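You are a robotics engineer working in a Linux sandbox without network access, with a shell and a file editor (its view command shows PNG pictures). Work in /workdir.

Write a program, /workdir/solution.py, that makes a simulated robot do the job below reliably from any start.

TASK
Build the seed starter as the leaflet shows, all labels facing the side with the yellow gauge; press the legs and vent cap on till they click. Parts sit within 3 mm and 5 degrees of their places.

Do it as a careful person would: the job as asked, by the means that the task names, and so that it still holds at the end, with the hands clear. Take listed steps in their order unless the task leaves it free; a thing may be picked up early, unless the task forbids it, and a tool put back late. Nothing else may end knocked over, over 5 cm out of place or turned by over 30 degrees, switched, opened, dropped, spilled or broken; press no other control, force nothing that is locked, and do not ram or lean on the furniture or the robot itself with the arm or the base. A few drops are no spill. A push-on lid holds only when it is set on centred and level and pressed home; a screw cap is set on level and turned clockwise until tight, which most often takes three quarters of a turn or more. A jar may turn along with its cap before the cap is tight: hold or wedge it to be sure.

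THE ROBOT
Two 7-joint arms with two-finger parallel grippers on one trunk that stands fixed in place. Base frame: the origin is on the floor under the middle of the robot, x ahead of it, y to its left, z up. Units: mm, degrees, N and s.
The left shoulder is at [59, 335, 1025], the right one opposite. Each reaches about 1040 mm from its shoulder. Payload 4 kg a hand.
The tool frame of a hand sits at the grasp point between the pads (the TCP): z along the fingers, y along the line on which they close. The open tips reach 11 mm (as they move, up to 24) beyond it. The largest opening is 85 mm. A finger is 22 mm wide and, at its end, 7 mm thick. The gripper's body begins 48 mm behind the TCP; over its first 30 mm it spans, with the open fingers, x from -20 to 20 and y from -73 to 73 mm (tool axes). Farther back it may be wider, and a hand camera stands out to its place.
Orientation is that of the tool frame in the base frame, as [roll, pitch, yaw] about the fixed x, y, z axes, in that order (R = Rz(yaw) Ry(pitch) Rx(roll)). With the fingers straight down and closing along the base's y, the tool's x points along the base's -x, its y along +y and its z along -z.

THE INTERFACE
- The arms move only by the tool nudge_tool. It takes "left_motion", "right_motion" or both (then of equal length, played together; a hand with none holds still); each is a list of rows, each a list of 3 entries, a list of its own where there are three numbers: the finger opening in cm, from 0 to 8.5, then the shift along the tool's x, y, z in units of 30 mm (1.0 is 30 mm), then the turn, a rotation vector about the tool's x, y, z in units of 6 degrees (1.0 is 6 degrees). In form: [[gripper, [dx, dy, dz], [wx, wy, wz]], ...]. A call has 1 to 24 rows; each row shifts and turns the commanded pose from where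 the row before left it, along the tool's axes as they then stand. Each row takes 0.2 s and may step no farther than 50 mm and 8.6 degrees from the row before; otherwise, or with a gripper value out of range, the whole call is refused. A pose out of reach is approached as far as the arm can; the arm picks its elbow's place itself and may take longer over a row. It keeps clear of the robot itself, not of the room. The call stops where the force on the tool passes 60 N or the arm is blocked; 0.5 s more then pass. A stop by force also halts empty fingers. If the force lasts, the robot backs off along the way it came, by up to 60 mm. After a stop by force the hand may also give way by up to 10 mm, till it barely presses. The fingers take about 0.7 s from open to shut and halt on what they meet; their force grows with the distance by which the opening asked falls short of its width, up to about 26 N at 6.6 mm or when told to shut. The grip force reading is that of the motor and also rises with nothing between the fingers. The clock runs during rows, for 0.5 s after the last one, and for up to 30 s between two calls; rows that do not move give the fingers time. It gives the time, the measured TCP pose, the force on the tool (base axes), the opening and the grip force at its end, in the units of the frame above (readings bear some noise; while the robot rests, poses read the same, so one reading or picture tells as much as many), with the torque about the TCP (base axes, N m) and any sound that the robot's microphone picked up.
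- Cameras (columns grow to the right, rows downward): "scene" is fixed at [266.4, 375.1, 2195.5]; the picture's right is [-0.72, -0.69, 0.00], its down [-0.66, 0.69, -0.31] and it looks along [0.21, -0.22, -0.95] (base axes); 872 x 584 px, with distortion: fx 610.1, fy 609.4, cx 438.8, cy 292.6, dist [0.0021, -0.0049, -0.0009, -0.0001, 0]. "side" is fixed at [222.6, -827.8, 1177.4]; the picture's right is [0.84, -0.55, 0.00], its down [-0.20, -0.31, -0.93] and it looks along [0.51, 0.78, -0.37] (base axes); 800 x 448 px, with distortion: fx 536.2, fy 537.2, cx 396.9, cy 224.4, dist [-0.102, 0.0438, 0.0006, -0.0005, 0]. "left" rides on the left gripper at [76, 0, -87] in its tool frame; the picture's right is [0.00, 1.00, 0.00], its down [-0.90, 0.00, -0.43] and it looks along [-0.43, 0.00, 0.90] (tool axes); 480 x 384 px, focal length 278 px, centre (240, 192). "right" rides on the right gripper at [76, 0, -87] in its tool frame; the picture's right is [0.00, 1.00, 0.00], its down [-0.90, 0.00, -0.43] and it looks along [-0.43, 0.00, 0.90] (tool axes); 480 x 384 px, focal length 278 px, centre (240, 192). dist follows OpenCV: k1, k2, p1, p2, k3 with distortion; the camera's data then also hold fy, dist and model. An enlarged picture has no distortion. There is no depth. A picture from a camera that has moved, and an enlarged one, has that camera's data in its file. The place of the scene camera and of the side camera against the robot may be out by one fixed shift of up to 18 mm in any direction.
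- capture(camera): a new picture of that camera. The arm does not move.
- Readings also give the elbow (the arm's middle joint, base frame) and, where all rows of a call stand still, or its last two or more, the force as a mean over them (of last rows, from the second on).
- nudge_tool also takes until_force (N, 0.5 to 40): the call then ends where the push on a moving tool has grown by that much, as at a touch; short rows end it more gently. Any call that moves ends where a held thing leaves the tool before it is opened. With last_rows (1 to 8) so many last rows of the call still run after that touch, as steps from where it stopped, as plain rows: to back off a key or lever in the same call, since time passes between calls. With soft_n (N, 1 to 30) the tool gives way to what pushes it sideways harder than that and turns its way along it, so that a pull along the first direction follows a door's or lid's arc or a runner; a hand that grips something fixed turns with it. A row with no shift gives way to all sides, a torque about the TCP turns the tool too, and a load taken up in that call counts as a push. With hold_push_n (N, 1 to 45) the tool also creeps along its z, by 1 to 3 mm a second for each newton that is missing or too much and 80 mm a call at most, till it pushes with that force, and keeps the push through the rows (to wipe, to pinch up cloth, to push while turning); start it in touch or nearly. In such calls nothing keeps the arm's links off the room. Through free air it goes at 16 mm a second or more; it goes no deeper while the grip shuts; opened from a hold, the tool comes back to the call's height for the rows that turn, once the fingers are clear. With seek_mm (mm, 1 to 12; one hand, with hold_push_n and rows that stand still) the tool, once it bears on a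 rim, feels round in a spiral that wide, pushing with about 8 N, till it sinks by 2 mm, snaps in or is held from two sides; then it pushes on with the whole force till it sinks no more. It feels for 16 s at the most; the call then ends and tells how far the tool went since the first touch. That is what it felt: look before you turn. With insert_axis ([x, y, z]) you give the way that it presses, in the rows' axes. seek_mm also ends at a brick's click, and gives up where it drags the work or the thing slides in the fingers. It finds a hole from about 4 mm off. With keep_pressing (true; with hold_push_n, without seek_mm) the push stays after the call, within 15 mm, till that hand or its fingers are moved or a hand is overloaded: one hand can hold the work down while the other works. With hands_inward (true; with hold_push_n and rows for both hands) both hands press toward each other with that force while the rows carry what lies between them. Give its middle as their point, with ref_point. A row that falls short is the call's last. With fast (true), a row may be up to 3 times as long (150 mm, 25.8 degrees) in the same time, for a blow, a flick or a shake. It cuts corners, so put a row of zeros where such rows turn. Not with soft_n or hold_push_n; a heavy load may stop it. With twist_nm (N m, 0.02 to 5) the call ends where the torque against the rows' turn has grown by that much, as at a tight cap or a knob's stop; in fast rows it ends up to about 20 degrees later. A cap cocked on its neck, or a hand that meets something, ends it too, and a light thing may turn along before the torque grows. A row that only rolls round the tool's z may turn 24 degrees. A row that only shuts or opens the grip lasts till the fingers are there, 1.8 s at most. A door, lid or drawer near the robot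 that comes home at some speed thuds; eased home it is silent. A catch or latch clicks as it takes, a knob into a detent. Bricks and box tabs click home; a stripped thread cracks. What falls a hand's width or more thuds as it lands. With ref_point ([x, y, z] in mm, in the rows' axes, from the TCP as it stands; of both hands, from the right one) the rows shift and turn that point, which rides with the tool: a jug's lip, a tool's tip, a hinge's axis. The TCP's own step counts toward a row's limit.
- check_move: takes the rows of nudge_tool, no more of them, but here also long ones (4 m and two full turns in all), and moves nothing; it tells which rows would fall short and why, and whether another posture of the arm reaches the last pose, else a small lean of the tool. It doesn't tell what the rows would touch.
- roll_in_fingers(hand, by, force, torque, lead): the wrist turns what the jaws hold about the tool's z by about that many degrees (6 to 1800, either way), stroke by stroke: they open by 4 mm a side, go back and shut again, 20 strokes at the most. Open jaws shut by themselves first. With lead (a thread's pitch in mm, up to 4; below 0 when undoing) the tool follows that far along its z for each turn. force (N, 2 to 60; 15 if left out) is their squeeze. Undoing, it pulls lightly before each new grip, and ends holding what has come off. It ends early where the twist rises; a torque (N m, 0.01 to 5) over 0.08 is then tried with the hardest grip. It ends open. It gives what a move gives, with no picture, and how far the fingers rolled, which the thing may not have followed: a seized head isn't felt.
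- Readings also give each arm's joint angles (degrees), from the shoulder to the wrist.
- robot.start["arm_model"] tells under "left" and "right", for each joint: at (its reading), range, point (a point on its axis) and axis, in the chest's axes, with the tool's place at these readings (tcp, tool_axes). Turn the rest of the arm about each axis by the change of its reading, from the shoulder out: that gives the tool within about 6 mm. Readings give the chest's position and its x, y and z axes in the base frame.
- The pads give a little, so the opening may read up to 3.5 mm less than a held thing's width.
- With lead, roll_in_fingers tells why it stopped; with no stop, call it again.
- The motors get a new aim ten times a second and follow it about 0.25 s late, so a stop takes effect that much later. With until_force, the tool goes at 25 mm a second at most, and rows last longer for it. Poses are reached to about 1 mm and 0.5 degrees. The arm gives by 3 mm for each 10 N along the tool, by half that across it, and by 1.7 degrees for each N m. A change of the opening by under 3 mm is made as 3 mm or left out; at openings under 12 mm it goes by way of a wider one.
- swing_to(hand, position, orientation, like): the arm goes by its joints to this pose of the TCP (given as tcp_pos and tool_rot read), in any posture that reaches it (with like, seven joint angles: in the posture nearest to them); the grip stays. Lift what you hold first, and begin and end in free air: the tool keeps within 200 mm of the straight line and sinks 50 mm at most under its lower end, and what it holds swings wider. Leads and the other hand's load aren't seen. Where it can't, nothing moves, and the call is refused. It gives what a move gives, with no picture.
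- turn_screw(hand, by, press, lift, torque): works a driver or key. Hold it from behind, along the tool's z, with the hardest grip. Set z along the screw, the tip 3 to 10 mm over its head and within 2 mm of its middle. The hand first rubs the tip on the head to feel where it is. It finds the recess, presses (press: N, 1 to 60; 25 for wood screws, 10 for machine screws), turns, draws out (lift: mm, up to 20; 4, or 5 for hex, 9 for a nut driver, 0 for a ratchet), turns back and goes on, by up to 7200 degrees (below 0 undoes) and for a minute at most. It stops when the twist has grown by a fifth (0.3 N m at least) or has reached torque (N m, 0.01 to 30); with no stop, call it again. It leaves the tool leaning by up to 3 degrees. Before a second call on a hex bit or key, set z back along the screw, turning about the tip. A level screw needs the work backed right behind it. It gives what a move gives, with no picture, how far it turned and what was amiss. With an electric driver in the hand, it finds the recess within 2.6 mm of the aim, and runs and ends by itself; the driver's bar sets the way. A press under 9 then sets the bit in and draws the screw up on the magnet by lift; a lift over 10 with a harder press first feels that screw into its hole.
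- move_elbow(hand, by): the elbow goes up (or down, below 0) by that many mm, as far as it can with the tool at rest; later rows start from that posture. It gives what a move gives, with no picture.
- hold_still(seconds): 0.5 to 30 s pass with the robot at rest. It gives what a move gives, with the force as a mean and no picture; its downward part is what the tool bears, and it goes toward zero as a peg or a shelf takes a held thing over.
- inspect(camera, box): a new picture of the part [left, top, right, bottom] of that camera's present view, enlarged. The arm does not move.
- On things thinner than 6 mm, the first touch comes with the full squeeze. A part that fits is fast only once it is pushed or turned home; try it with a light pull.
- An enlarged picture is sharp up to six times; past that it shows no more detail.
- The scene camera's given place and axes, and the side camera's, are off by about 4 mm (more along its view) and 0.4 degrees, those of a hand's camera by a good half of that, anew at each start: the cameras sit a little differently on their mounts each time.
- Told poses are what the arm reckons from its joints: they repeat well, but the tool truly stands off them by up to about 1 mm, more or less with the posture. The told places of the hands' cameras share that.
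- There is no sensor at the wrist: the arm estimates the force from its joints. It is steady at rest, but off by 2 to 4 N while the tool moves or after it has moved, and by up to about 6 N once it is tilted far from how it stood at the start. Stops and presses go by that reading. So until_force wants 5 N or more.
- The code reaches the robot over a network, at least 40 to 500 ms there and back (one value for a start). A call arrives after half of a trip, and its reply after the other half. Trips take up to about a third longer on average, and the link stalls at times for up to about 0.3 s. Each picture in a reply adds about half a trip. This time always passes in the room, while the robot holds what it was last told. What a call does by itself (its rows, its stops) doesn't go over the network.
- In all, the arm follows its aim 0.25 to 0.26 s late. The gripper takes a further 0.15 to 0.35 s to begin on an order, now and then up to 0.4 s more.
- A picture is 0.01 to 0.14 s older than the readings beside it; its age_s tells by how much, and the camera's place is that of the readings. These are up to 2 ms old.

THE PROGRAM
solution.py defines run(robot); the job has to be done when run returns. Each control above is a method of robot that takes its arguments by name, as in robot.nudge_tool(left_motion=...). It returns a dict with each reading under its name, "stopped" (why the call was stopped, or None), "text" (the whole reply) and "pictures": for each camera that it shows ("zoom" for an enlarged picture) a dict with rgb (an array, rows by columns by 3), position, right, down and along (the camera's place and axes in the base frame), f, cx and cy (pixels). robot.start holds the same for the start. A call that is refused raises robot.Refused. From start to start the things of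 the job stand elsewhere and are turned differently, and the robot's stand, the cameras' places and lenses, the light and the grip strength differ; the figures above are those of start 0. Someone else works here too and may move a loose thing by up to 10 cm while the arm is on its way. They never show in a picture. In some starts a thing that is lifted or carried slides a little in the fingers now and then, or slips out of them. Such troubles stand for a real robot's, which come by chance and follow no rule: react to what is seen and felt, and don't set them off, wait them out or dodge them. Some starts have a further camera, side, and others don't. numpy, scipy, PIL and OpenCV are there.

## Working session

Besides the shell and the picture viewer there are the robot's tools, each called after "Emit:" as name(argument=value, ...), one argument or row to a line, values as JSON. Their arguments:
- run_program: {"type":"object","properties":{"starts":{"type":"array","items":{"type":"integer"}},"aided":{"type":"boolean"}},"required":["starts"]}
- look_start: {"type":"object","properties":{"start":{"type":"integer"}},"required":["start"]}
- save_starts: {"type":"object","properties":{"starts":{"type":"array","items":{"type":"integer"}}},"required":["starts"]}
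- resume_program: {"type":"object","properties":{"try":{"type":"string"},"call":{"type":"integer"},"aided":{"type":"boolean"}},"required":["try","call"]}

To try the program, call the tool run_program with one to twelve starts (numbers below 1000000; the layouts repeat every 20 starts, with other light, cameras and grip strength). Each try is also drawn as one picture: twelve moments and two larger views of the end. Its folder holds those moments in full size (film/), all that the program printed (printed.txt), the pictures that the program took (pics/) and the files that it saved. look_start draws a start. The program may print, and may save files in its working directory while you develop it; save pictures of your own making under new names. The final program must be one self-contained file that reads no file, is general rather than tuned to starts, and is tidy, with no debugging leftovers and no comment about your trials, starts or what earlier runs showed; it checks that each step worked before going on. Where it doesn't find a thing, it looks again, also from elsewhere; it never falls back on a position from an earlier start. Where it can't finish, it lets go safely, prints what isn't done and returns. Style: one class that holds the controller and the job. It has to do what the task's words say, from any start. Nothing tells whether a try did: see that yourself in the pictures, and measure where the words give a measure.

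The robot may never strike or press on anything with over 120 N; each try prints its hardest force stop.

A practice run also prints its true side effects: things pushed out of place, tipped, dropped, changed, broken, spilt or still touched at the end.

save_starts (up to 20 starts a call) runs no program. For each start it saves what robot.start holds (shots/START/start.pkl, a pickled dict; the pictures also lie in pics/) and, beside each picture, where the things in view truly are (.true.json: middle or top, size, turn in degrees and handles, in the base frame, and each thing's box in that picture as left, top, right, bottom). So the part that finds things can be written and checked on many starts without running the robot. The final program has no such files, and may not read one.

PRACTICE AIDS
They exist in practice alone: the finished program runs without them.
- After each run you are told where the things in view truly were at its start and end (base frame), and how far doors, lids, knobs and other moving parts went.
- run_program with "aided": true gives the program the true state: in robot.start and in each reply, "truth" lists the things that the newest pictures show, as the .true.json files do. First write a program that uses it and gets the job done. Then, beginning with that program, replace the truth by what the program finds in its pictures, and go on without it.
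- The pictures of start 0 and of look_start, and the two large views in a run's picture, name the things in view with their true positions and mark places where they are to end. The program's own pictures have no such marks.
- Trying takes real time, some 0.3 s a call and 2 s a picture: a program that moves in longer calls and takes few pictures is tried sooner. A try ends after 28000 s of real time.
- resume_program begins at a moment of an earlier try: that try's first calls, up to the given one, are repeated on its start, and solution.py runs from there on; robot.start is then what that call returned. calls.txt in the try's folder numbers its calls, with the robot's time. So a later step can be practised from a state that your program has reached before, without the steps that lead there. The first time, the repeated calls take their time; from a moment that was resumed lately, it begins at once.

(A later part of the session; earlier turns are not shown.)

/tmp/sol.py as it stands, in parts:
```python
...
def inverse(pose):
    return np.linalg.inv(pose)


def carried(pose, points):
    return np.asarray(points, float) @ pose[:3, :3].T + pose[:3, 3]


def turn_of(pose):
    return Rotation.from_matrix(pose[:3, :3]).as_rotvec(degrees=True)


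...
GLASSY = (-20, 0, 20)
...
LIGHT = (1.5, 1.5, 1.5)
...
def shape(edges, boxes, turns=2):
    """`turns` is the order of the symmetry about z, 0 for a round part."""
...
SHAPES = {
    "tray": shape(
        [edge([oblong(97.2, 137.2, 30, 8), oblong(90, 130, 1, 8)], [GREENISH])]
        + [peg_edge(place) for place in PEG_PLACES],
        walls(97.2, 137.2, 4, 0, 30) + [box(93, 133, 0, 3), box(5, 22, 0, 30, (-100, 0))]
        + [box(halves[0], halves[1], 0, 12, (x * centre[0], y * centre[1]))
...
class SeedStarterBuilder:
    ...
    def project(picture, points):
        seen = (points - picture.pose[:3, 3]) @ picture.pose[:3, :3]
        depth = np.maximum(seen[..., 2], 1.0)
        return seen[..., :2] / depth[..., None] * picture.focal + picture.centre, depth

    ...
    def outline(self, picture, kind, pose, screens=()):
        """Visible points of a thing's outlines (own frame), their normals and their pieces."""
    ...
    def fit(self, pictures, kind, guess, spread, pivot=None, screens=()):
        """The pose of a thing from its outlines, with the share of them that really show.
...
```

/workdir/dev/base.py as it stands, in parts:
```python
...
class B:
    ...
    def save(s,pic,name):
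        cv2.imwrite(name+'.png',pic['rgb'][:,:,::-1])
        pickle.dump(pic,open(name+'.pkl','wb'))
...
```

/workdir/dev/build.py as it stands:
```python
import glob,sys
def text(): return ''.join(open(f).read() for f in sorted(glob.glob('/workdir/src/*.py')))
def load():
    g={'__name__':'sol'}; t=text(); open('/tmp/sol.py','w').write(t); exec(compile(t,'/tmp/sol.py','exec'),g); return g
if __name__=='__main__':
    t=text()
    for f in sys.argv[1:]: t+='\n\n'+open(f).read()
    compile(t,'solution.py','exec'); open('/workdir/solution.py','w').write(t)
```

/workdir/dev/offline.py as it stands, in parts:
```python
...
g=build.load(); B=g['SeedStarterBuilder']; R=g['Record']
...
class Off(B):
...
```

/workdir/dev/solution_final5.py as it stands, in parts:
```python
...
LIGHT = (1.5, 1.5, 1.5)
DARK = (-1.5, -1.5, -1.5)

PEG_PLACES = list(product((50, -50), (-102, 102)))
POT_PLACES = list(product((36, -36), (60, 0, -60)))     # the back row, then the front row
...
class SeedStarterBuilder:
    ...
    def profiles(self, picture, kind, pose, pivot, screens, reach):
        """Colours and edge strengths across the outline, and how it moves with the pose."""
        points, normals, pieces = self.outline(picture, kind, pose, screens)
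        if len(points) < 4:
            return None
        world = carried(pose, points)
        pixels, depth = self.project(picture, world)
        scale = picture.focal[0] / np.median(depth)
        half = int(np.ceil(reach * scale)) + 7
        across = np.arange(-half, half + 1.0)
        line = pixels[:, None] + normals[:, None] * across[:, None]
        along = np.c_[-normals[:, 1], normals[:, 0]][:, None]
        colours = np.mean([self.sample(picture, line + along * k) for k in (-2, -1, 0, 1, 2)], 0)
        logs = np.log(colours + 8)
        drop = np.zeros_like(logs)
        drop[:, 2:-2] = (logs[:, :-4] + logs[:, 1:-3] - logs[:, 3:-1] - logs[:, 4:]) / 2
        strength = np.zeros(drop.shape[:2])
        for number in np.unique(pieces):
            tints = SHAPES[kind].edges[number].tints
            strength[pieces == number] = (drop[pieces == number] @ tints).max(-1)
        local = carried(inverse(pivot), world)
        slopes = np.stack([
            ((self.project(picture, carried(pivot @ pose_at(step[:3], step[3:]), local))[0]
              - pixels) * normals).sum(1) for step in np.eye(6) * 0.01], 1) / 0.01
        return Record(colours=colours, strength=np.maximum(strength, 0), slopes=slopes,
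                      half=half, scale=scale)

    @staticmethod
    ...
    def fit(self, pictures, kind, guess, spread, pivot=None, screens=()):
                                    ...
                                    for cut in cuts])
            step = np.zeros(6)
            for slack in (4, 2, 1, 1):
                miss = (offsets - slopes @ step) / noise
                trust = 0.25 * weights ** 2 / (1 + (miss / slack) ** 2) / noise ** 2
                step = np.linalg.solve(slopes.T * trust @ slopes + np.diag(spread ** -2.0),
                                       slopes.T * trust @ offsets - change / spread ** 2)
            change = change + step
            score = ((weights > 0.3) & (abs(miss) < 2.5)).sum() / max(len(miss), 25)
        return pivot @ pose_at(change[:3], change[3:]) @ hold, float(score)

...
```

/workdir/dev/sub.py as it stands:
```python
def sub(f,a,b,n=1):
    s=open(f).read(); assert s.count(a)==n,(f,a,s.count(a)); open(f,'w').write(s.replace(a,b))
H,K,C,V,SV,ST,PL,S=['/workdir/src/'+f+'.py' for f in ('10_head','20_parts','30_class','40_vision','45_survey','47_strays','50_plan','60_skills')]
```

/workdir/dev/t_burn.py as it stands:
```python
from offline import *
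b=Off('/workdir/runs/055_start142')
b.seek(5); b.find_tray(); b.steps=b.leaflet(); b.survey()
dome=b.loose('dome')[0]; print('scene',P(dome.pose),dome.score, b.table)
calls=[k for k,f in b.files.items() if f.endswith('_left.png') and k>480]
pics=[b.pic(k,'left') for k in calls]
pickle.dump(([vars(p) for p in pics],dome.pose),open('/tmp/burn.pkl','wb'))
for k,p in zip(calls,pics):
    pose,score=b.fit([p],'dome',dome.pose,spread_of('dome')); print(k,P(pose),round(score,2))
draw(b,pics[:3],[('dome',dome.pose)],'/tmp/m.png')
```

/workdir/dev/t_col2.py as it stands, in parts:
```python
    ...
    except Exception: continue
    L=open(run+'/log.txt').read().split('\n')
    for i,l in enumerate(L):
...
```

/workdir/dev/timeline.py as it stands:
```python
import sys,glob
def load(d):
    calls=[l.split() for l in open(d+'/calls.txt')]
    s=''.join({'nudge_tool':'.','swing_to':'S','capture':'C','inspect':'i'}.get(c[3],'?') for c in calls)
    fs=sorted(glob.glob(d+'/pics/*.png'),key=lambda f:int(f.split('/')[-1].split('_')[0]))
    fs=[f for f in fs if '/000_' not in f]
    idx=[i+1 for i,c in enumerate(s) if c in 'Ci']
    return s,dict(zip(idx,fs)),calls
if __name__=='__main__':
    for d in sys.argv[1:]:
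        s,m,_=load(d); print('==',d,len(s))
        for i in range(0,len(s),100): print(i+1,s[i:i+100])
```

View /tmp/m.png

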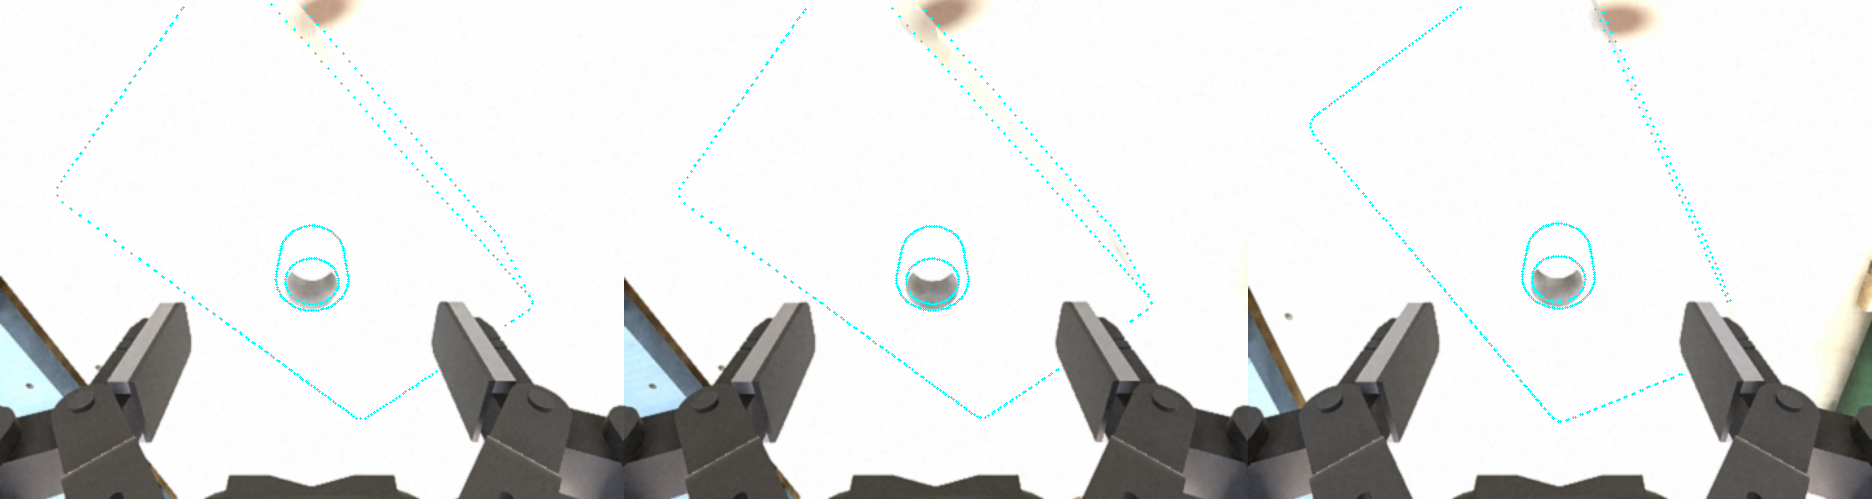

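```bash
cd /workdir && cat > dev/t_gain.py <<'E'
from offline import *
import glob,re,collections
b=Off('/workdir/runs/055_start142')
rng=np.random.default_rng(0)
items=collections.defaultdict(list)
for d in sorted(glob.glob('/workdir/runs/04[036]_start*')+glob.glob('/workdir/runs/054*')):
    ctx=[]
    for l in open(d+'/log.txt'):
        depth=(len(l)-len(l.lstrip()))//2; s=l.split()
        if not s: continue
        if s[0]=='>': ctx=ctx[:depth]+[s[1]]
        elif re.fullmatch(r'f\d+',s[0]):
            c=(ctx[:depth] or ['-'])[-1]
            if float(s[2])>0.6: items[(s[1].replace('red','label').replace('yellow','label').replace('blue','label'),c)].append(d+'/'+s[0]+'.pkl') if not s[1] in('red','yellow','blue') else None
E
sed -i 's/if float(s\[2\])>0.6: .*/k=s[1]; j=2\n            if k in ("red","yellow","blue"): k="label"; j=3\n            if float(s[j])>0.6: items[(k,c)].append(d+"\/"+s[0]+".pkl")/' dev/t_gain.py
cat >> dev/t_gain.py <<'E'
want=sys.argv[1].split(',') if len(sys.argv)>1 else None
N=int(sys.argv[2]) if len(sys.argv)>2 else 12
for key in sorted(items):
    if want and key[0] not in want: continue
    fs=items[key]; fs=[fs[i] for i in rng.permutation(len(fs))[:N]]
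    out=[]
    for gain in (1,1.3,1.6,1.9):
        sc,dev=[],[]
        for f in fs:
            r=pickle.load(open(f,'rb')); p=R(**r['pic']); p.rgb=np.minimum(p.rgb.astype(np.float32)*gain,253)
            pose,s=b.fit([p],r['kind'],r['guess'],r['spread'],r['pivot'],r['screens'])
            pts=SHAPES[r['kind']].points
            sc.append(s); dev.append(np.linalg.norm(carried(pose,pts)-carried(r['pose'],pts),axis=1).max())
        out.append('g%.1f min %.2f med %.2f dev %.1f/%.1f'%(gain,min(sc),np.median(sc),np.median(dev),max(dev)))
    print('%-22s'%' '.join(key),len(fs),' | '.join(out),flush=True)
E
cd dev && time python t_gain.py
```

```text
block pick             12 g1.0 min 0.66 med 0.70 dev 0.0/0.1 | g1.3 min 0.66 med 0.70 dev 0.0/0.4 | g1.6 min 0.66 med 0.71 dev 0.1/0.6 | g1.9 min 0.66 med 0.72 dev 0.3/1.5
block review           5 g1.0 min 0.66 med 0.75 dev 0.0/0.0 | g1.3 min 0.67 med 0.75 dev 0.0/0.0 | g1.6 min 0.67 med 0.76 dev 0.0/0.8 | g1.9 min 0.68 med 0.79 dev 0.3/0.9
cap check_load         12 g1.0 min 0.82 med 0.93 dev 0.0/0.0 | g1.3 min 0.82 med 0.94 dev 0.0/0.0 | g1.6 min 0.82 med 0.94 dev 0.0/0.2 | g1.9 min 0.81 med 0.96 dev 0.1/0.5
cap check_seat         12 g1.0 min 0.91 med 0.98 dev 0.0/0.0 | g1.3 min 0.91 med 0.99 dev 0.0/0.0 | g1.6 min 0.91 med 0.99 dev 0.0/0.1 | g1.9 min 0.92 med 0.99 dev 0.1/0.3
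cap pick               12 g1.0 min 0.65 med 0.89 dev 0.0/0.0 | g1.3 min 0.67 med 0.89 dev 0.0/0.0 | g1.6 min 0.68 med 0.89 dev 0.0/0.0 | g1.9 min 0.69 med 0.89 dev 0.0/0.1
cap review             9 g1.0 min 0.68 med 0.83 dev 0.0/0.0 | g1.3 min 0.68 med 0.83 dev 0.0/0.0 | g1.6 min 0.68 med 0.83 dev 0.0/0.1 | g1.9 min 0.68 med 0.83 dev 0.0/0.1
deck check_load        12 g1.0 min 0.68 med 0.78 dev 0.0/0.2 | g1.3 min 0.71 med 0.79 dev 0.1/0.1 | g1.6 min 0.71 med 0.81 dev 0.2/5.8 | g1.9 min 0.71 med 0.85 dev 0.5/5.7
deck check_seat        12 g1.0 min 0.77 med 0.83 dev 0.0/1.2 | g1.3 min 0.77 med 0.83 dev 0.0/1.2 | g1.6 min 0.78 med 0.85 dev 0.2/1.2 | g1.9 min 0.80 med 0.86 dev 0.3/1.2
deck lower_load        12 g1.0 min 0.68 med 0.84 dev 0.0/0.1 | g1.3 min 0.68 med 0.84 dev 0.0/0.1 | g1.6 min 0.69 med 0.84 dev 0.1/0.3 | g1.9 min 0.75 med 0.84 dev 0.2/0.6
deck pick              12 g1.0 min 0.76 med 0.88 dev 0.0/0.4 | g1.3 min 0.76 med 0.88 dev 0.0/0.3 | g1.6 min 0.75 med 0.88 dev 0.0/0.6 | g1.9 min 0.75 med 0.88 dev 0.2/1.6
deck review            7 g1.0 min 0.83 med 0.85 dev 0.0/0.1 | g1.3 min 0.83 med 0.85 dev 0.0/0.1 | g1.6 min 0.83 med 0.85 dev 0.0/0.2 | g1.9 min 0.83 med 0.85 dev 0.1/0.6
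dome check_load        12 g1.0 min 0.65 med 0.74 dev 0.0/1.7 | g1.3 min 0.62 med 0.74 dev 0.6/1.8 | g1.6 min 0.46 med 0.59 dev 1.9/14.3 | g1.9 min 0.34 med 0.43 dev 6.4/14.2
dome check_seat        12 g1.0 min 0.80 med 0.87 dev 0.2/6.0 | g1.3 min 0.82 med 0.86 dev 0.4/5.8 | g1.6 min 0.65 med 0.80 dev 2.2/7.0 | g1.9 min 0.37 med 0.59 dev 6.0/17.6
dome lower_load        12 g1.0 min 0.76 med 0.89 dev 0.1/0.8 | g1.3 min 0.76 med 0.89 dev 0.2/1.1 | g1.6 min 0.70 med 0.83 dev 1.0/3.5 | g1.9 min 0.38 med 0.58 dev 1.4/4.0
dome pick              12 g1.0 min 0.63 med 0.77 dev 0.0/0.3 | g1.3 min 0.40 med 0.63 dev 1.2/3.9 | g1.6 min 0.08 med 0.30 dev 2.9/7.8 | g1.9 min 0.00 med 0.05 dev 10.6/16.6
dome review            10 g1.0 min 0.75 med 0.83 dev 0.0/0.1 | g1.3 min 0.62 med 0.82 dev 0.4/1.5 | g1.6 min 0.18 med 0.34 dev 2.9/21.0 | g1.9 min 0.00 med 0.15 dev 5.6/36.6
label check_load       12 g1.0 min 0.64 med 1.00 dev 0.0/0.1 | g1.3 min 0.64 med 1.00 dev 0.0/0.5 | g1.6 min 0.64 med 1.00 dev 0.1/0.5 | g1.9 min 0.64 med 1.00 dev 0.1/0.5
label check_seat       12 g1.0 min 0.93 med 1.00 dev 0.0/0.0 | g1.3 min 0.93 med 1.00 dev 0.2/0.7 | g1.6 min 0.83 med 1.00 dev 0.6/4.3 | g1.9 min 0.76 med 1.00 dev 1.0/3.0
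label pick             12 g1.0 min 0.94 med 0.99 dev 0.0/0.2 | g1.3 min 0.94 med 0.99 dev 0.1/0.3 | g1.6 min 0.88 med 0.97 dev 0.4/4.6 | g1.9 min 0.79 med 0.94 dev 0.6/4.6
label read_rack        12 g1.0 min 0.90 med 0.94 dev 0.0/0.1 | g1.3 min 0.90 med 0.94 dev 0.0/0.2 | g1.6 min 0.88 med 0.95 dev 0.2/0.7 | g1.9 min 0.86 med 0.95 dev 0.6/1.9
label review           12 g1.0 min 0.87 med 0.97 dev 0.0/1.6 | g1.3 min 0.92 med 0.97 dev 0.1/0.3 | g1.6 min 0.85 med 0.95 dev 0.3/3.3 | g1.9 min 0.79 med 0.91 dev 0.6/4.3
leg check_load         12 g1.0 min 0.52 med 0.83 dev 0.0/5.5 | g1.3 min 0.44 med 0.84 dev 0.0/5.4 | g1.6 min 0.55 med 0.83 dev 0.2/5.6 | g1.9 min 0.54 med 0.84 dev 0.4/5.6
leg check_seat         12 g1.0 min 0.82 med 0.88 dev 0.0/0.0 | g1.3 min 0.63 med 0.77 dev 0.3/0.5 | g1.6 min 0.44 med 0.54 dev 0.3/1.6 | g1.9 min 0.44 med 0.49 dev 0.6/1.6
leg install            12 g1.0 min 0.61 med 0.78 dev 0.0/0.0 | g1.3 min 0.61 med 0.79 dev 0.1/0.4 | g1.6 min 0.60 med 0.75 dev 0.4/1.8 | g1.9 min 0.48 med 0.65 dev 1.1/4.8
leg lower_load         12 g1.0 min 0.94 med 1.00 dev 0.0/0.0 | g1.3 min 0.94 med 1.00 dev 0.0/0.0 | g1.6 min 0.94 med 1.00 dev 0.0/0.0 | g1.9 min 0.94 med 1.00 dev 0.0/0.1
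leg pick               12 g1.0 min 0.95 med 1.00 dev 0.0/0.0 | g1.3 min 0.95 med 1.00 dev 0.0/0.2 | g1.6 min 0.95 med 1.00 dev 0.3/0.6 | g1.9 min 0.91 med 1.00 dev 0.5/0.8
leg review             12 g1.0 min 0.96 med 1.00 dev 0.0/0.0 | g1.3 min 0.28 med 1.00 dev 0.1/19.3 | g1.6 min 0.28 med 1.00 dev 0.4/19.3 | g1.9 min 0.28 med 1.00 dev 0.6/19.3
pads find_tray         12 g1.0 min 0.76 med 0.89 dev 0.2/0.4 | g1.3 min 0.77 med 0.89 dev 0.2/0.4 | g1.6 min 0.77 med 0.87 dev 0.2/0.4 | g1.9 min 0.70 med 0.88 dev 0.3/0.7
peg lower_load         12 g1.0 min 0.94 med 1.00 dev 0.0/0.0 | g1.3 min 0.94 med 1.00 dev 0.0/0.0 | g1.6 min 0.95 med 1.00 dev 0.0/0.0 | g1.9 min 0.95 med 1.00 dev 0.0/0.1
pins lower_load        12 g1.0 min 0.80 med 1.00 dev 0.0/0.0 | g1.3 min 0.80 med 1.00 dev 0.1/0.2 | g1.6 min 0.47 med 0.83 dev 0.2/1.2 | g1.9 min 0.15 med 0.52 dev 1.1/2.7
pot check_load         12 g1.0 min 0.71 med 0.79 dev 0.0/0.0 | g1.3 min 0.67 med 0.79 dev 0.0/0.1 | g1.6 min 0.64 med 0.78 dev 0.1/5.1 | g1.9 min 0.69 med 0.78 dev 0.2/5.1
pot check_seat         12 g1.0 min 0.74 med 0.85 dev 0.0/0.1 | g1.3 min 0.74 med 0.86 dev 0.1/0.6 | g1.6 min 0.65 med 0.75 dev 5.9/7.0 | g1.9 min 0.59 med 0.79 dev 6.9/9.6
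pot lower_load         12 g1.0 min 0.80 med 0.97 dev 0.0/0.0 | g1.3 min 0.80 med 0.96 dev 0.0/0.3 | g1.6 min 0.58 med 0.88 dev 0.2/1.8 | g1.9 min 0.51 med 0.69 dev 1.9/3.5
pot pick               12 g1.0 min 0.85 med 0.91 dev 0.0/0.2 | g1.3 min 0.87 med 0.91 dev 0.0/0.2 | g1.6 min 0.87 med 0.92 dev 0.0/0.2 | g1.9 min 0.83 med 0.92 dev 0.1/0.8
pot review             12 g1.0 min 0.79 med 0.94 dev 0.0/0.2 | g1.3 min 0.79 med 0.94 dev 0.0/0.2 | g1.6 min 0.79 med 0.94 dev 0.1/0.2 | g1.9 min 0.78 med 0.91 dev 0.2/0.5
rack pick              12 g1.0 min 0.83 med 0.93 dev 0.0/0.0 | g1.3 min 0.83 med 0.93 dev 0.0/0.0 | g1.6 min 0.83 med 0.93 dev 0.0/0.2 | g1.9 min 0.82 med 0.93 dev 0.1/0.5
rack read_rack         12 g1.0 min 0.70 med 0.94 dev 0.0/0.0 | g1.3 min 0.70 med 0.94 dev 0.0/0.0 | g1.6 min 0.70 med 0.94 dev 0.0/0.1 | g1.9 min 0.68 med 0.95 dev 0.2/0.3
rack review            12 g1.0 min 0.86 med 0.94 dev 0.0/0.0 | g1.3 min 0.86 med 0.94 dev 0.0/0.0 | g1.6 min 0.86 med 0.93 dev 0.0/0.2 | g1.9 min 0.86 med 0.93 dev 0.1/0.3
tray find_tray         12 g1.0 min 0.82 med 0.96 dev 0.0/0.0 | g1.3 min 0.83 med 0.97 dev 0.1/0.3 | g1.6 min 0.84 med 0.98 dev 0.3/0.8 | g1.9 min 0.85 med 0.99 dev 0.3/1.8
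real	1m36.753s
user	3m8.413s
sys	0m1.443s
```

```bash
cd /workdir && cp -r src /tmp/src_final5 && python - <<'E'
import sys; sys.path.insert(0,'dev')
from sub import *
sub(V,'''        strength = np.zeros(drop.shape[:2])
''','''        # Where a colour is burnt out, the faint tint of glass shows neither truly nor at all.
        burnt = cv2.dilate(np.uint8(colours.max(-1) > BURNT), np.ones((1, 5))) * (kind == "dome")
        drop = np.where(burnt[..., None], drop.mean(-1, keepdims=True), drop)
        strength = np.zeros(drop.shape[:2])
''')
sub(V,'''                      half=half, scale=scale)
''','''                      half=half, scale=scale, burnt=burnt[:, half] > 0)
''')
sub(V,'''            score = ((weights > 0.3) & (abs(miss) < 2.5)).sum() / max(len(miss), 25)
''','''            shown = (weights > 0.3) & (abs(miss) < 2.5)
            excused = np.concatenate([cut.burnt for cut in cuts]) & ~shown
            score = shown.sum() / max(len(miss) - 0.9 * excused.sum(), 25)
''')
sub(K,'''DARK = (-1.5, -1.5, -1.5)
''','''DARK = (-1.5, -1.5, -1.5)
BURNT = 248
''')
E
cd dev && python t_burn.py; python t_gain.py dome 24
```

```text
scene [669.7 498.7 739.9 | yaw 118 tilt 0] 0.7683215130023641 740.2951249349433
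481 [667.2 499.7 739.6 | yaw 117 tilt 0] 0.55
501 [666.9 499.6 739.7 | yaw 117 tilt 0] 0.56
520 [667.1 499.5 739.6 | yaw 115 tilt 0] 0.54
539 [667.0 499.7 739.6 | yaw 117 tilt 0] 0.57
558 [667.0 499.9 739.7 | yaw 117 tilt 0] 0.56
578 [667.0 499.8 739.6 | yaw 117 tilt 0] 0.56
598 [666.9 499.8 739.6 | yaw 117 tilt 0] 0.56
620 [666.9 500.3 739.6 | yaw 117 tilt 0] 0.56
639 [666.8 499.7 739.6 | yaw 117 tilt 0] 0.55
658 [667.1 499.9 739.6 | yaw 117 tilt 0] 0.56
677 [666.8 499.8 739.5 | yaw 117 tilt 0] 0.56
695 [667.0 500.2 739.7 | yaw 117 tilt 0] 0.56
dome check_load        24 g1.0 min 0.64 med 0.76 dev 0.1/2.0 | g1.3 min 0.48 med 0.78 dev 0.9/26.6 | g1.6 min 0.46 med 0.78 dev 3.1/41.0 | g1.9 min 0.44 med 0.67 dev 7.4/46.9
dome check_seat        24 g1.0 min 0.74 med 0.85 dev 0.1/0.7 | g1.3 min 0.78 med 0.86 dev 0.4/9.5 | g1.6 min 0.73 med 0.86 dev 3.7/15.2 | g1.9 min 0.63 med 0.79 dev 7.3/25.4
dome lower_load        24 g1.0 min 0.76 med 0.92 dev 0.1/1.2 | g1.3 min 0.76 med 0.93 dev 0.2/2.4 | g1.6 min 0.77 med 0.92 dev 1.0/5.6 | g1.9 min 0.45 med 0.85 dev 1.2/4.5
dome pick              24 g1.0 min 0.63 med 0.80 dev 0.0/0.3 | g1.3 min 0.55 med 0.77 dev 0.8/5.5 | g1.6 min 0.00 med 0.50 dev 2.6/20.6 | g1.9 min 0.00 med 0.27 dev 4.6/21.7
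dome review            10 g1.0 min 0.75 med 0.83 dev 0.0/0.1 | g1.3 min 0.72 med 0.90 dev 0.6/4.5 | g1.6 min 0.20 med 0.54 dev 2.5/16.1 | g1.9 min 0.00 med 0.39 dev 3.6/16.3
```

```bash
cd /workdir/dev && cat > t_gain2.py <<'E'
import sys
ctxs=sys.argv[1].split(','); gain=float(sys.argv[2]); sys.argv=['x','none']
exec(open('t_gain.py').read())
res=[]
for c in ctxs:
  for f in items[('dome',c)]:
    r=pickle.load(open(f,'rb'))
    if c in('check_load','check_seat') and r['spread'][0]>1.6: continue
    p=R(**r['pic']); p.rgb=np.minimum(p.rgb.astype(np.float32)*gain,253)
    pose,s=b.fit([p],r['kind'],r['guess'],r['spread'],r['pivot'],r['screens'])
    pts=SHAPES['dome'].points
    dv=lambda q:np.linalg.norm(carried(q,pts)-carried(r['pose'],pts),axis=1).max()
    res.append((dv(pose),dv(r['guess']),s,f,p,pose,r))
res.sort(key=lambda x:-x[0])
print(len(res),'dev pct',np.percentile([x[0] for x in res],[50,75,90,100]).round(1),'guess',np.percentile([x[1] for x in res],[50,75,90,100]).round(1),'score',np.percentile([x[2] for x in res],[0,10,50]).round(2))
ims=[]
for d,g0,s,f,p,pose,r in res[:6]:
    dd=inverse(r['pose'])@pose
    print(f[-24:],'dev %.1f guess %.1f score %.2f'%(d,g0,s),dd[:3,3].round(1),turn_of(dd).round(1))
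    im=cv2.resize(np.clip(p.rgb,0,255).astype(np.uint8),None,fx=1.4,fy=1.4)
    for T,col in((r['pose'],(255,0,255)),(pose,(0,160,255))):
        for q in (b.project(p,carried(T,b.outline(p,'dome',T,r['screens'])[0]))[0]+.5)*1.4: cv2.circle(im,(int(q[0]),int(q[1])),1,col,-1)
    ims.append(im)
Image.fromarray(np.vstack([np.hstack(ims[:3]),np.hstack(ims[3:])])).save('/tmp/m.png')
E
python t_gain2.py check_load 1.3; python t_gain2.py check_load 1.9 | head -1;  python t_gain2.py check_load 1.6
```

```text
37 dev pct [0.8 1.7 3.4 8.5] guess [3.1 4.6 5.8 8.8] score [0.65 0.71 0.78]
uns/040_start14/f259.pkl dev 8.5 guess 5.9 score 0.67 [ 4.  -2.6 -0. ] [-1.4 -2.2 -1.1]
uns/046_start10/f221.pkl dev 5.0 guess 4.6 score 0.84 [ 1.8  2.1 -1.5] [ 0.7 -1.   0.3]
uns/046_start16/f216.pkl dev 4.2 guess 1.8 score 0.80 [2.5 0.7 0.6] [ 0.3 -1.3 -0.2]
uns/040_start17/f162.pkl dev 4.1 guess 2.0 score 0.72 [-1.4  1.7 -1.1] [ 0.5  0.8 -0.5]
runs/040_start5/f177.pkl dev 2.9 guess 1.4 score 0.85 [ 0.9 -0.9 -0.5] [-0.7 -0.5  0.1]
uns/046_start16/f234.pkl dev 2.9 guess 5.7 score 0.80 [ 1.8  0.2 -0.1] [ 0.1 -1.  -0.3]
37 dev pct [ 4.5  5.4  8.6 21.4] guess [3.1 4.6 5.8 8.8] score [0.58 0.61 0.74]
37 dev pct [ 2.9  4.7  5.5 20.5] guess [3.1 4.6 5.8 8.8] score [0.56 0.7  0.79]
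uns/054_start15/f273.pkl dev 20.5 guess 7.0 score 0.79 [14.3 -2.   1.9] [-1.1 -7.6  0.7]
uns/040_start14/f259.pkl dev 9.2 guess 5.9 score 0.71 [ 4.  -2.9 -0.3] [-1.6 -2.3 -1.2]
uns/054_start15/f270.pkl dev 7.4 guess 3.9 score 0.80 [ 5.2 -0.7  0.1] [-0.4 -2.8  0.4]
uns/043_start11/f160.pkl dev 5.6 guess 4.7 score 0.82 [ 1.3 -3.4  0.1] [-1.4 -1.  -0.2]
runs/043_start3/f541.pkl dev 5.4 guess 1.2 score 0.70 [-0.1  2.4 -0.8] [1.5 0.1 0.7]
uns/046_start10/f221.pkl dev 5.0 guess 4.6 score 0.87 [ 1.9  1.9 -1.7] [ 0.6 -1.   0.2]
```

View /tmp/m.png

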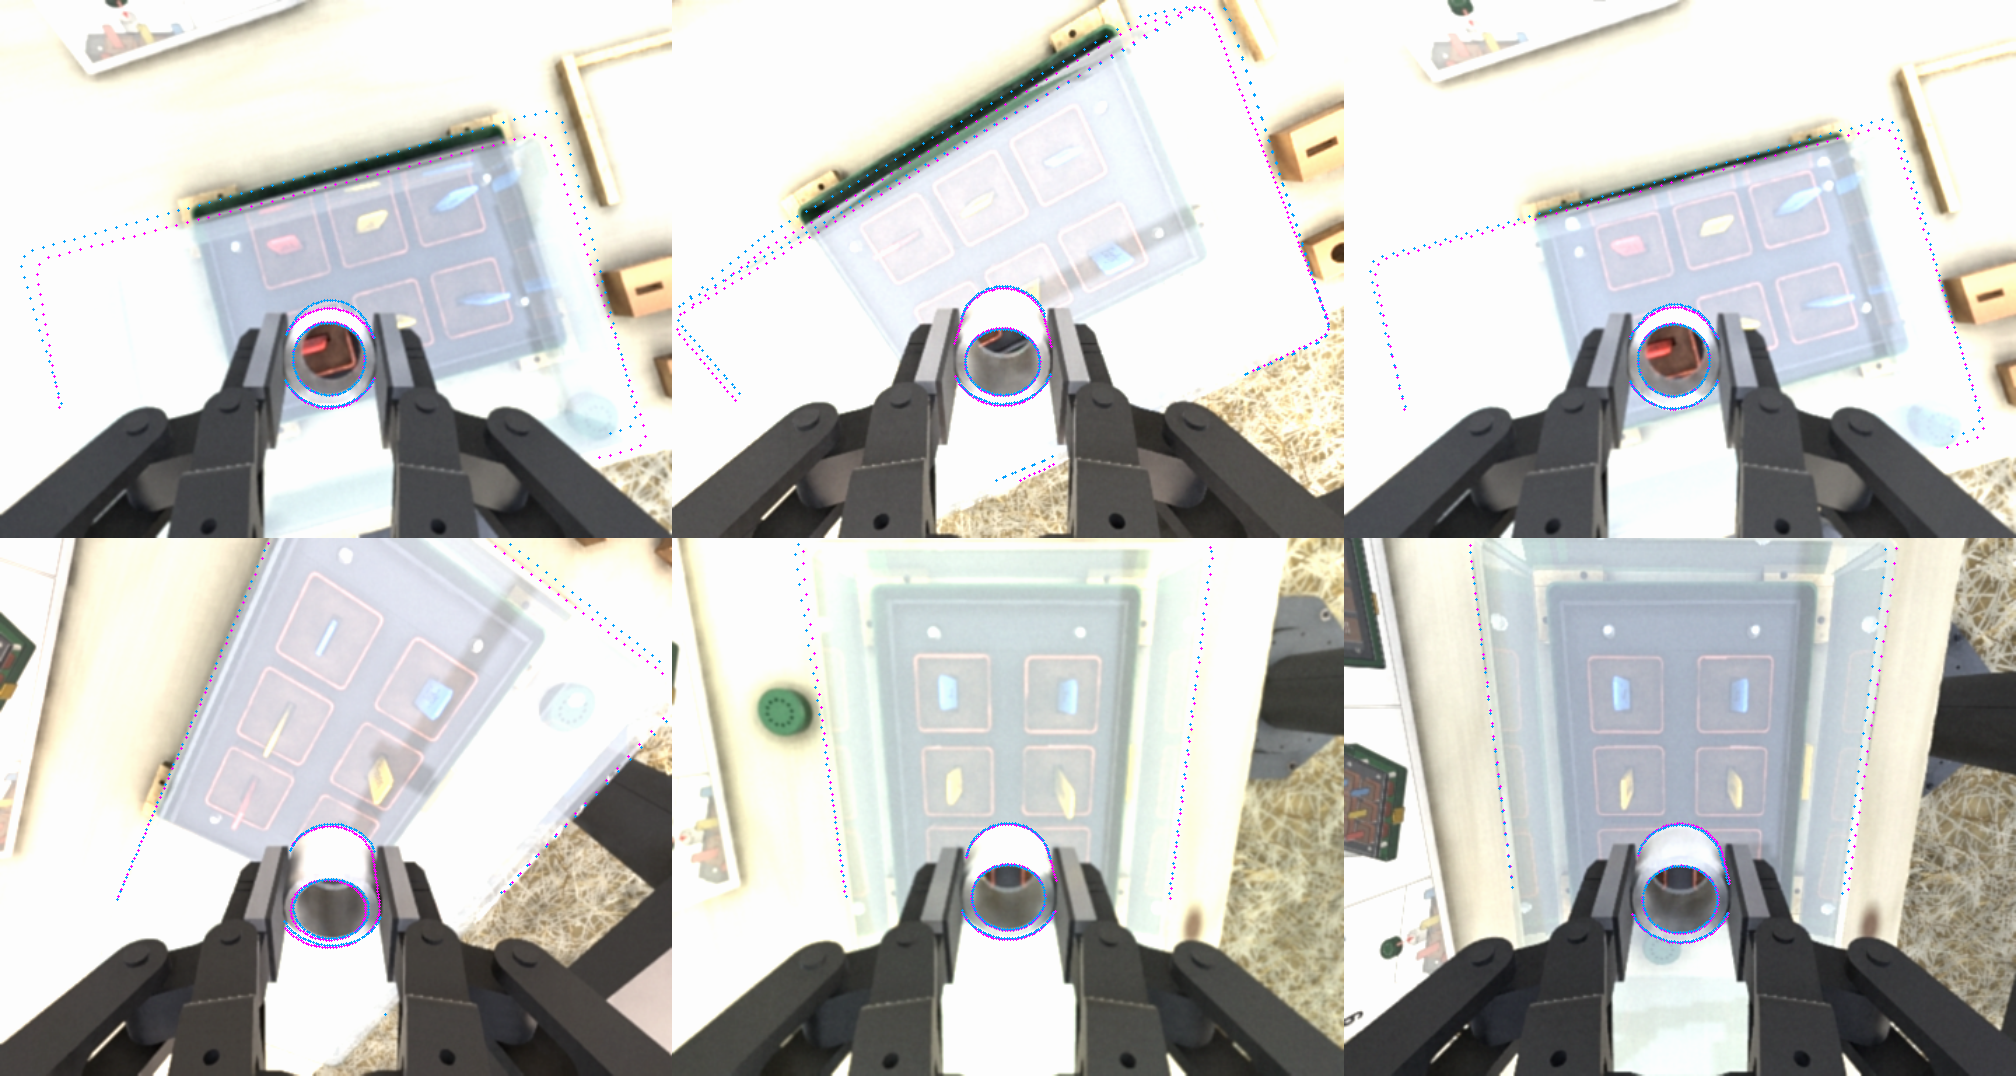

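```bash
cd /workdir/dev && cat > t_gain3.py <<'E'
import sys
sys.argv=['x','none']
exec(open('t_gain.py').read())
data={}
for c in ('check_load','check_seat','lower_load','pick','review'):
  for f in items[('dome',c)]:
    r=pickle.load(open(f,'rb'))
    if c in('check_load','check_seat') and r['spread'][0]>1.6: continue
    data.setdefault('pick' if c=='review' else c,[]).append(r)
pts=SHAPES['dome'].points
def table(name,gains=(1,1.3,1.6,1.9)):
    print(name)
    for c,rs in data.items():
        out=[]
        for gain in gains:
            dv,sc=[],[]
            for r in rs[:30]:
                p=R(**r['pic']); p.rgb=np.minimum(p.rgb.astype(np.float32)*gain,253)
                pose,s=b.fit([p],r['kind'],r['guess'],r['spread'],r['pivot'],r['screens'])
                dv.append(np.linalg.norm(carried(pose,pts)-carried(r['pose'],pts),axis=1).max()); sc.append(s)
            out.append('g%.1f %4.1f %4.1f %4.1f s%.2f'%(gain,*np.percentile(dv,[50,85,100]),np.percentile(sc,10)))
        gd=[np.linalg.norm(carried(r['guess'],pts)-carried(r['pose'],pts),axis=1).max() for r in rs[:30]]
        print('  %-11s'%c,' | '.join(out),' guess',np.percentile(gd,[50,85,100]).round(1),flush=True)
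if __name__=='__main__':
    table('as is')
    E=SHAPES['dome'].edges
    E[0].tints=np.array([GLASSY,LIGHT],np.float32).T
    table('outline +LIGHT')
    E[0].tints=np.array([GLASSY,2*np.array(LIGHT)],np.float32).T
    table('outline +2 LIGHT')
E
time python t_gain3.py
```

```text
as is
  check_load  g1.0  0.0  0.2  1.4 s0.73 | g1.3  0.8  2.9  8.5 s0.72 | g1.6  2.9  5.0  9.2 s0.71 | g1.9  4.5  7.0 12.7 s0.63  guess [3.1 5.5 8.8]
  check_seat  g1.0  0.1  0.4  0.7 s0.81 | g1.3  0.4  2.2  9.5 s0.83 | g1.6  3.2  6.9 10.5 s0.80 | g1.9  6.3  8.6 14.2 s0.68  guess [2.5 4.6 7.3]
  lower_load  g1.0  0.1  0.4  1.2 s0.82 | g1.3  0.2  0.9  2.4 s0.84 | g1.6  1.0  2.1  5.6 s0.81 | g1.9  1.2  2.1  4.5 s0.76  guess [1.8 2.2 4.5]
  pick        g1.0  0.1  0.2  0.4 s0.70 | g1.3  0.8  2.2  5.5 s0.61 | g1.6  2.5 10.8 20.6 s0.19 | g1.9  4.0 10.7 21.7 s0.00  guess [3.7 5.7 6.9]
outline +LIGHT
  check_load  g1.0  0.2  0.8  1.6 s0.74 | g1.3  0.7  2.0  3.5 s0.74 | g1.6  2.9  4.8  8.1 s0.73 | g1.9  3.7  5.4  9.2 s0.67  guess [3.1 5.5 8.8]
  check_seat  g1.0  0.2  2.0  6.0 s0.82 | g1.3  0.8  2.7  7.7 s0.83 | g1.6  3.3  4.9 10.4 s0.84 | g1.9  4.2  7.8 11.1 s0.71  guess [2.5 4.6 7.3]
  lower_load  g1.0  0.2  0.5  1.4 s0.81 | g1.3  0.4  1.1  2.4 s0.82 | g1.6  1.0  2.6  5.0 s0.84 | g1.9  1.4  2.2  5.2 s0.75  guess [1.8 2.2 4.5]
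  pick        g1.0  0.1  0.2  0.4 s0.70 | g1.3  0.8  2.6  5.2 s0.65 | g1.6  2.9 10.8 21.1 s0.19 | g1.9  3.8 10.6 21.6 s0.08  guess [3.7 5.7 6.9]
outline +2 LIGHT
  check_load  g1.0  0.2  0.8  3.0 s0.74 | g1.3  0.7  2.0  4.3 s0.76 | g1.6  2.9  4.6  6.9 s0.74 | g1.9  3.5  6.7  9.2 s0.70  guess [3.1 5.5 8.8]
  check_seat  g1.0  0.3  1.6  5.4 s0.81 | g1.3  0.6  2.8  7.8 s0.84 | g1.6  3.3  6.9  8.1 s0.84 | g1.9  3.9  7.2 12.1 s0.72  guess [2.5 4.6 7.3]
  lower_load  g1.0  0.1  0.7  1.5 s0.80 | g1.3  0.4  1.4  2.5 s0.82 | g1.6  1.0  2.1  3.5 s0.84 | g1.9  1.3  2.1  5.2 s0.78  guess [1.8 2.2 4.5]
  pick        g1.0  0.1  0.3  2.2 s0.70 | g1.3  1.0  3.9  6.6 s0.66 | g1.6  3.1  9.8 21.7 s0.19 | g1.9  4.0 10.7 22.0 s0.04  guess [3.7 5.7 6.9]
real	1m51.661s
user	3m39.034s
sys	0m1.972s
```

```bash
cd /workdir/dev && cat > t_gain4.py <<'E'
from t_gain3 import *
import offline
offline.g['BURNT']=300
table('unmasked')
E
time python t_gain4.py; cd ..; cat > /tmp/white.py <<'E'
import glob,pickle,sys,numpy as np
sys.path.insert(0,'/workdir/dev')
v=[]
for d in sorted(glob.glob('/workdir/runs/0*_start*')):
    fs=glob.glob(d+'/state*.pkl')
    if not fs: continue
    try: s=pickle.load(open(fs[0],'rb'))
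    except Exception as e: continue
    if s.get('white'): v.append([np.exp(s['white'][c]).max()-8 for c in('left','right','scene')])
v=np.array(v); print(len(v),np.percentile(v,[0,10,50,90,97,100],axis=0).round())
E
python /tmp/white.py
```

```text
unmasked
  check_load  g1.0  0.0  0.2  1.4 s0.73 | g1.3  0.3  1.7  4.9 s0.69 | g1.6  1.9  4.0  9.4 s0.53 | g1.9  3.2  7.1  9.4 s0.33  guess [3.1 5.5 8.8]
  check_seat  g1.0  0.1  0.4  0.7 s0.81 | g1.3  0.3  2.1  5.6 s0.81 | g1.6  1.9  5.4  7.4 s0.64 | g1.9  4.1  8.3 10.2 s0.39  guess [2.5 4.6 7.3]
  lower_load  g1.0  0.1  0.4  1.2 s0.82 | g1.3  0.2  0.6  1.1 s0.80 | g1.6  0.7  2.5  3.5 s0.67 | g1.9  1.3  2.5  4.0 s0.39  guess [1.8 2.2 4.5]
  pick        g1.0  0.1  0.2  0.4 s0.70 | g1.3  0.7  2.3  3.9 s0.58 | g1.6  2.9  7.1 26.7 s0.12 | g1.9  3.8 16.2 29.7 s0.03  guess [3.7 5.7 6.9]
83 [[130. 124. 125.]
 [148. 142. 138.]
 [165. 161. 157.]
 [183. 182. 175.]
 [187. 205. 189.]
 [192. 209. 190.]]
real	0m39.202s
user	1m14.679s
sys	0m1.891s
```

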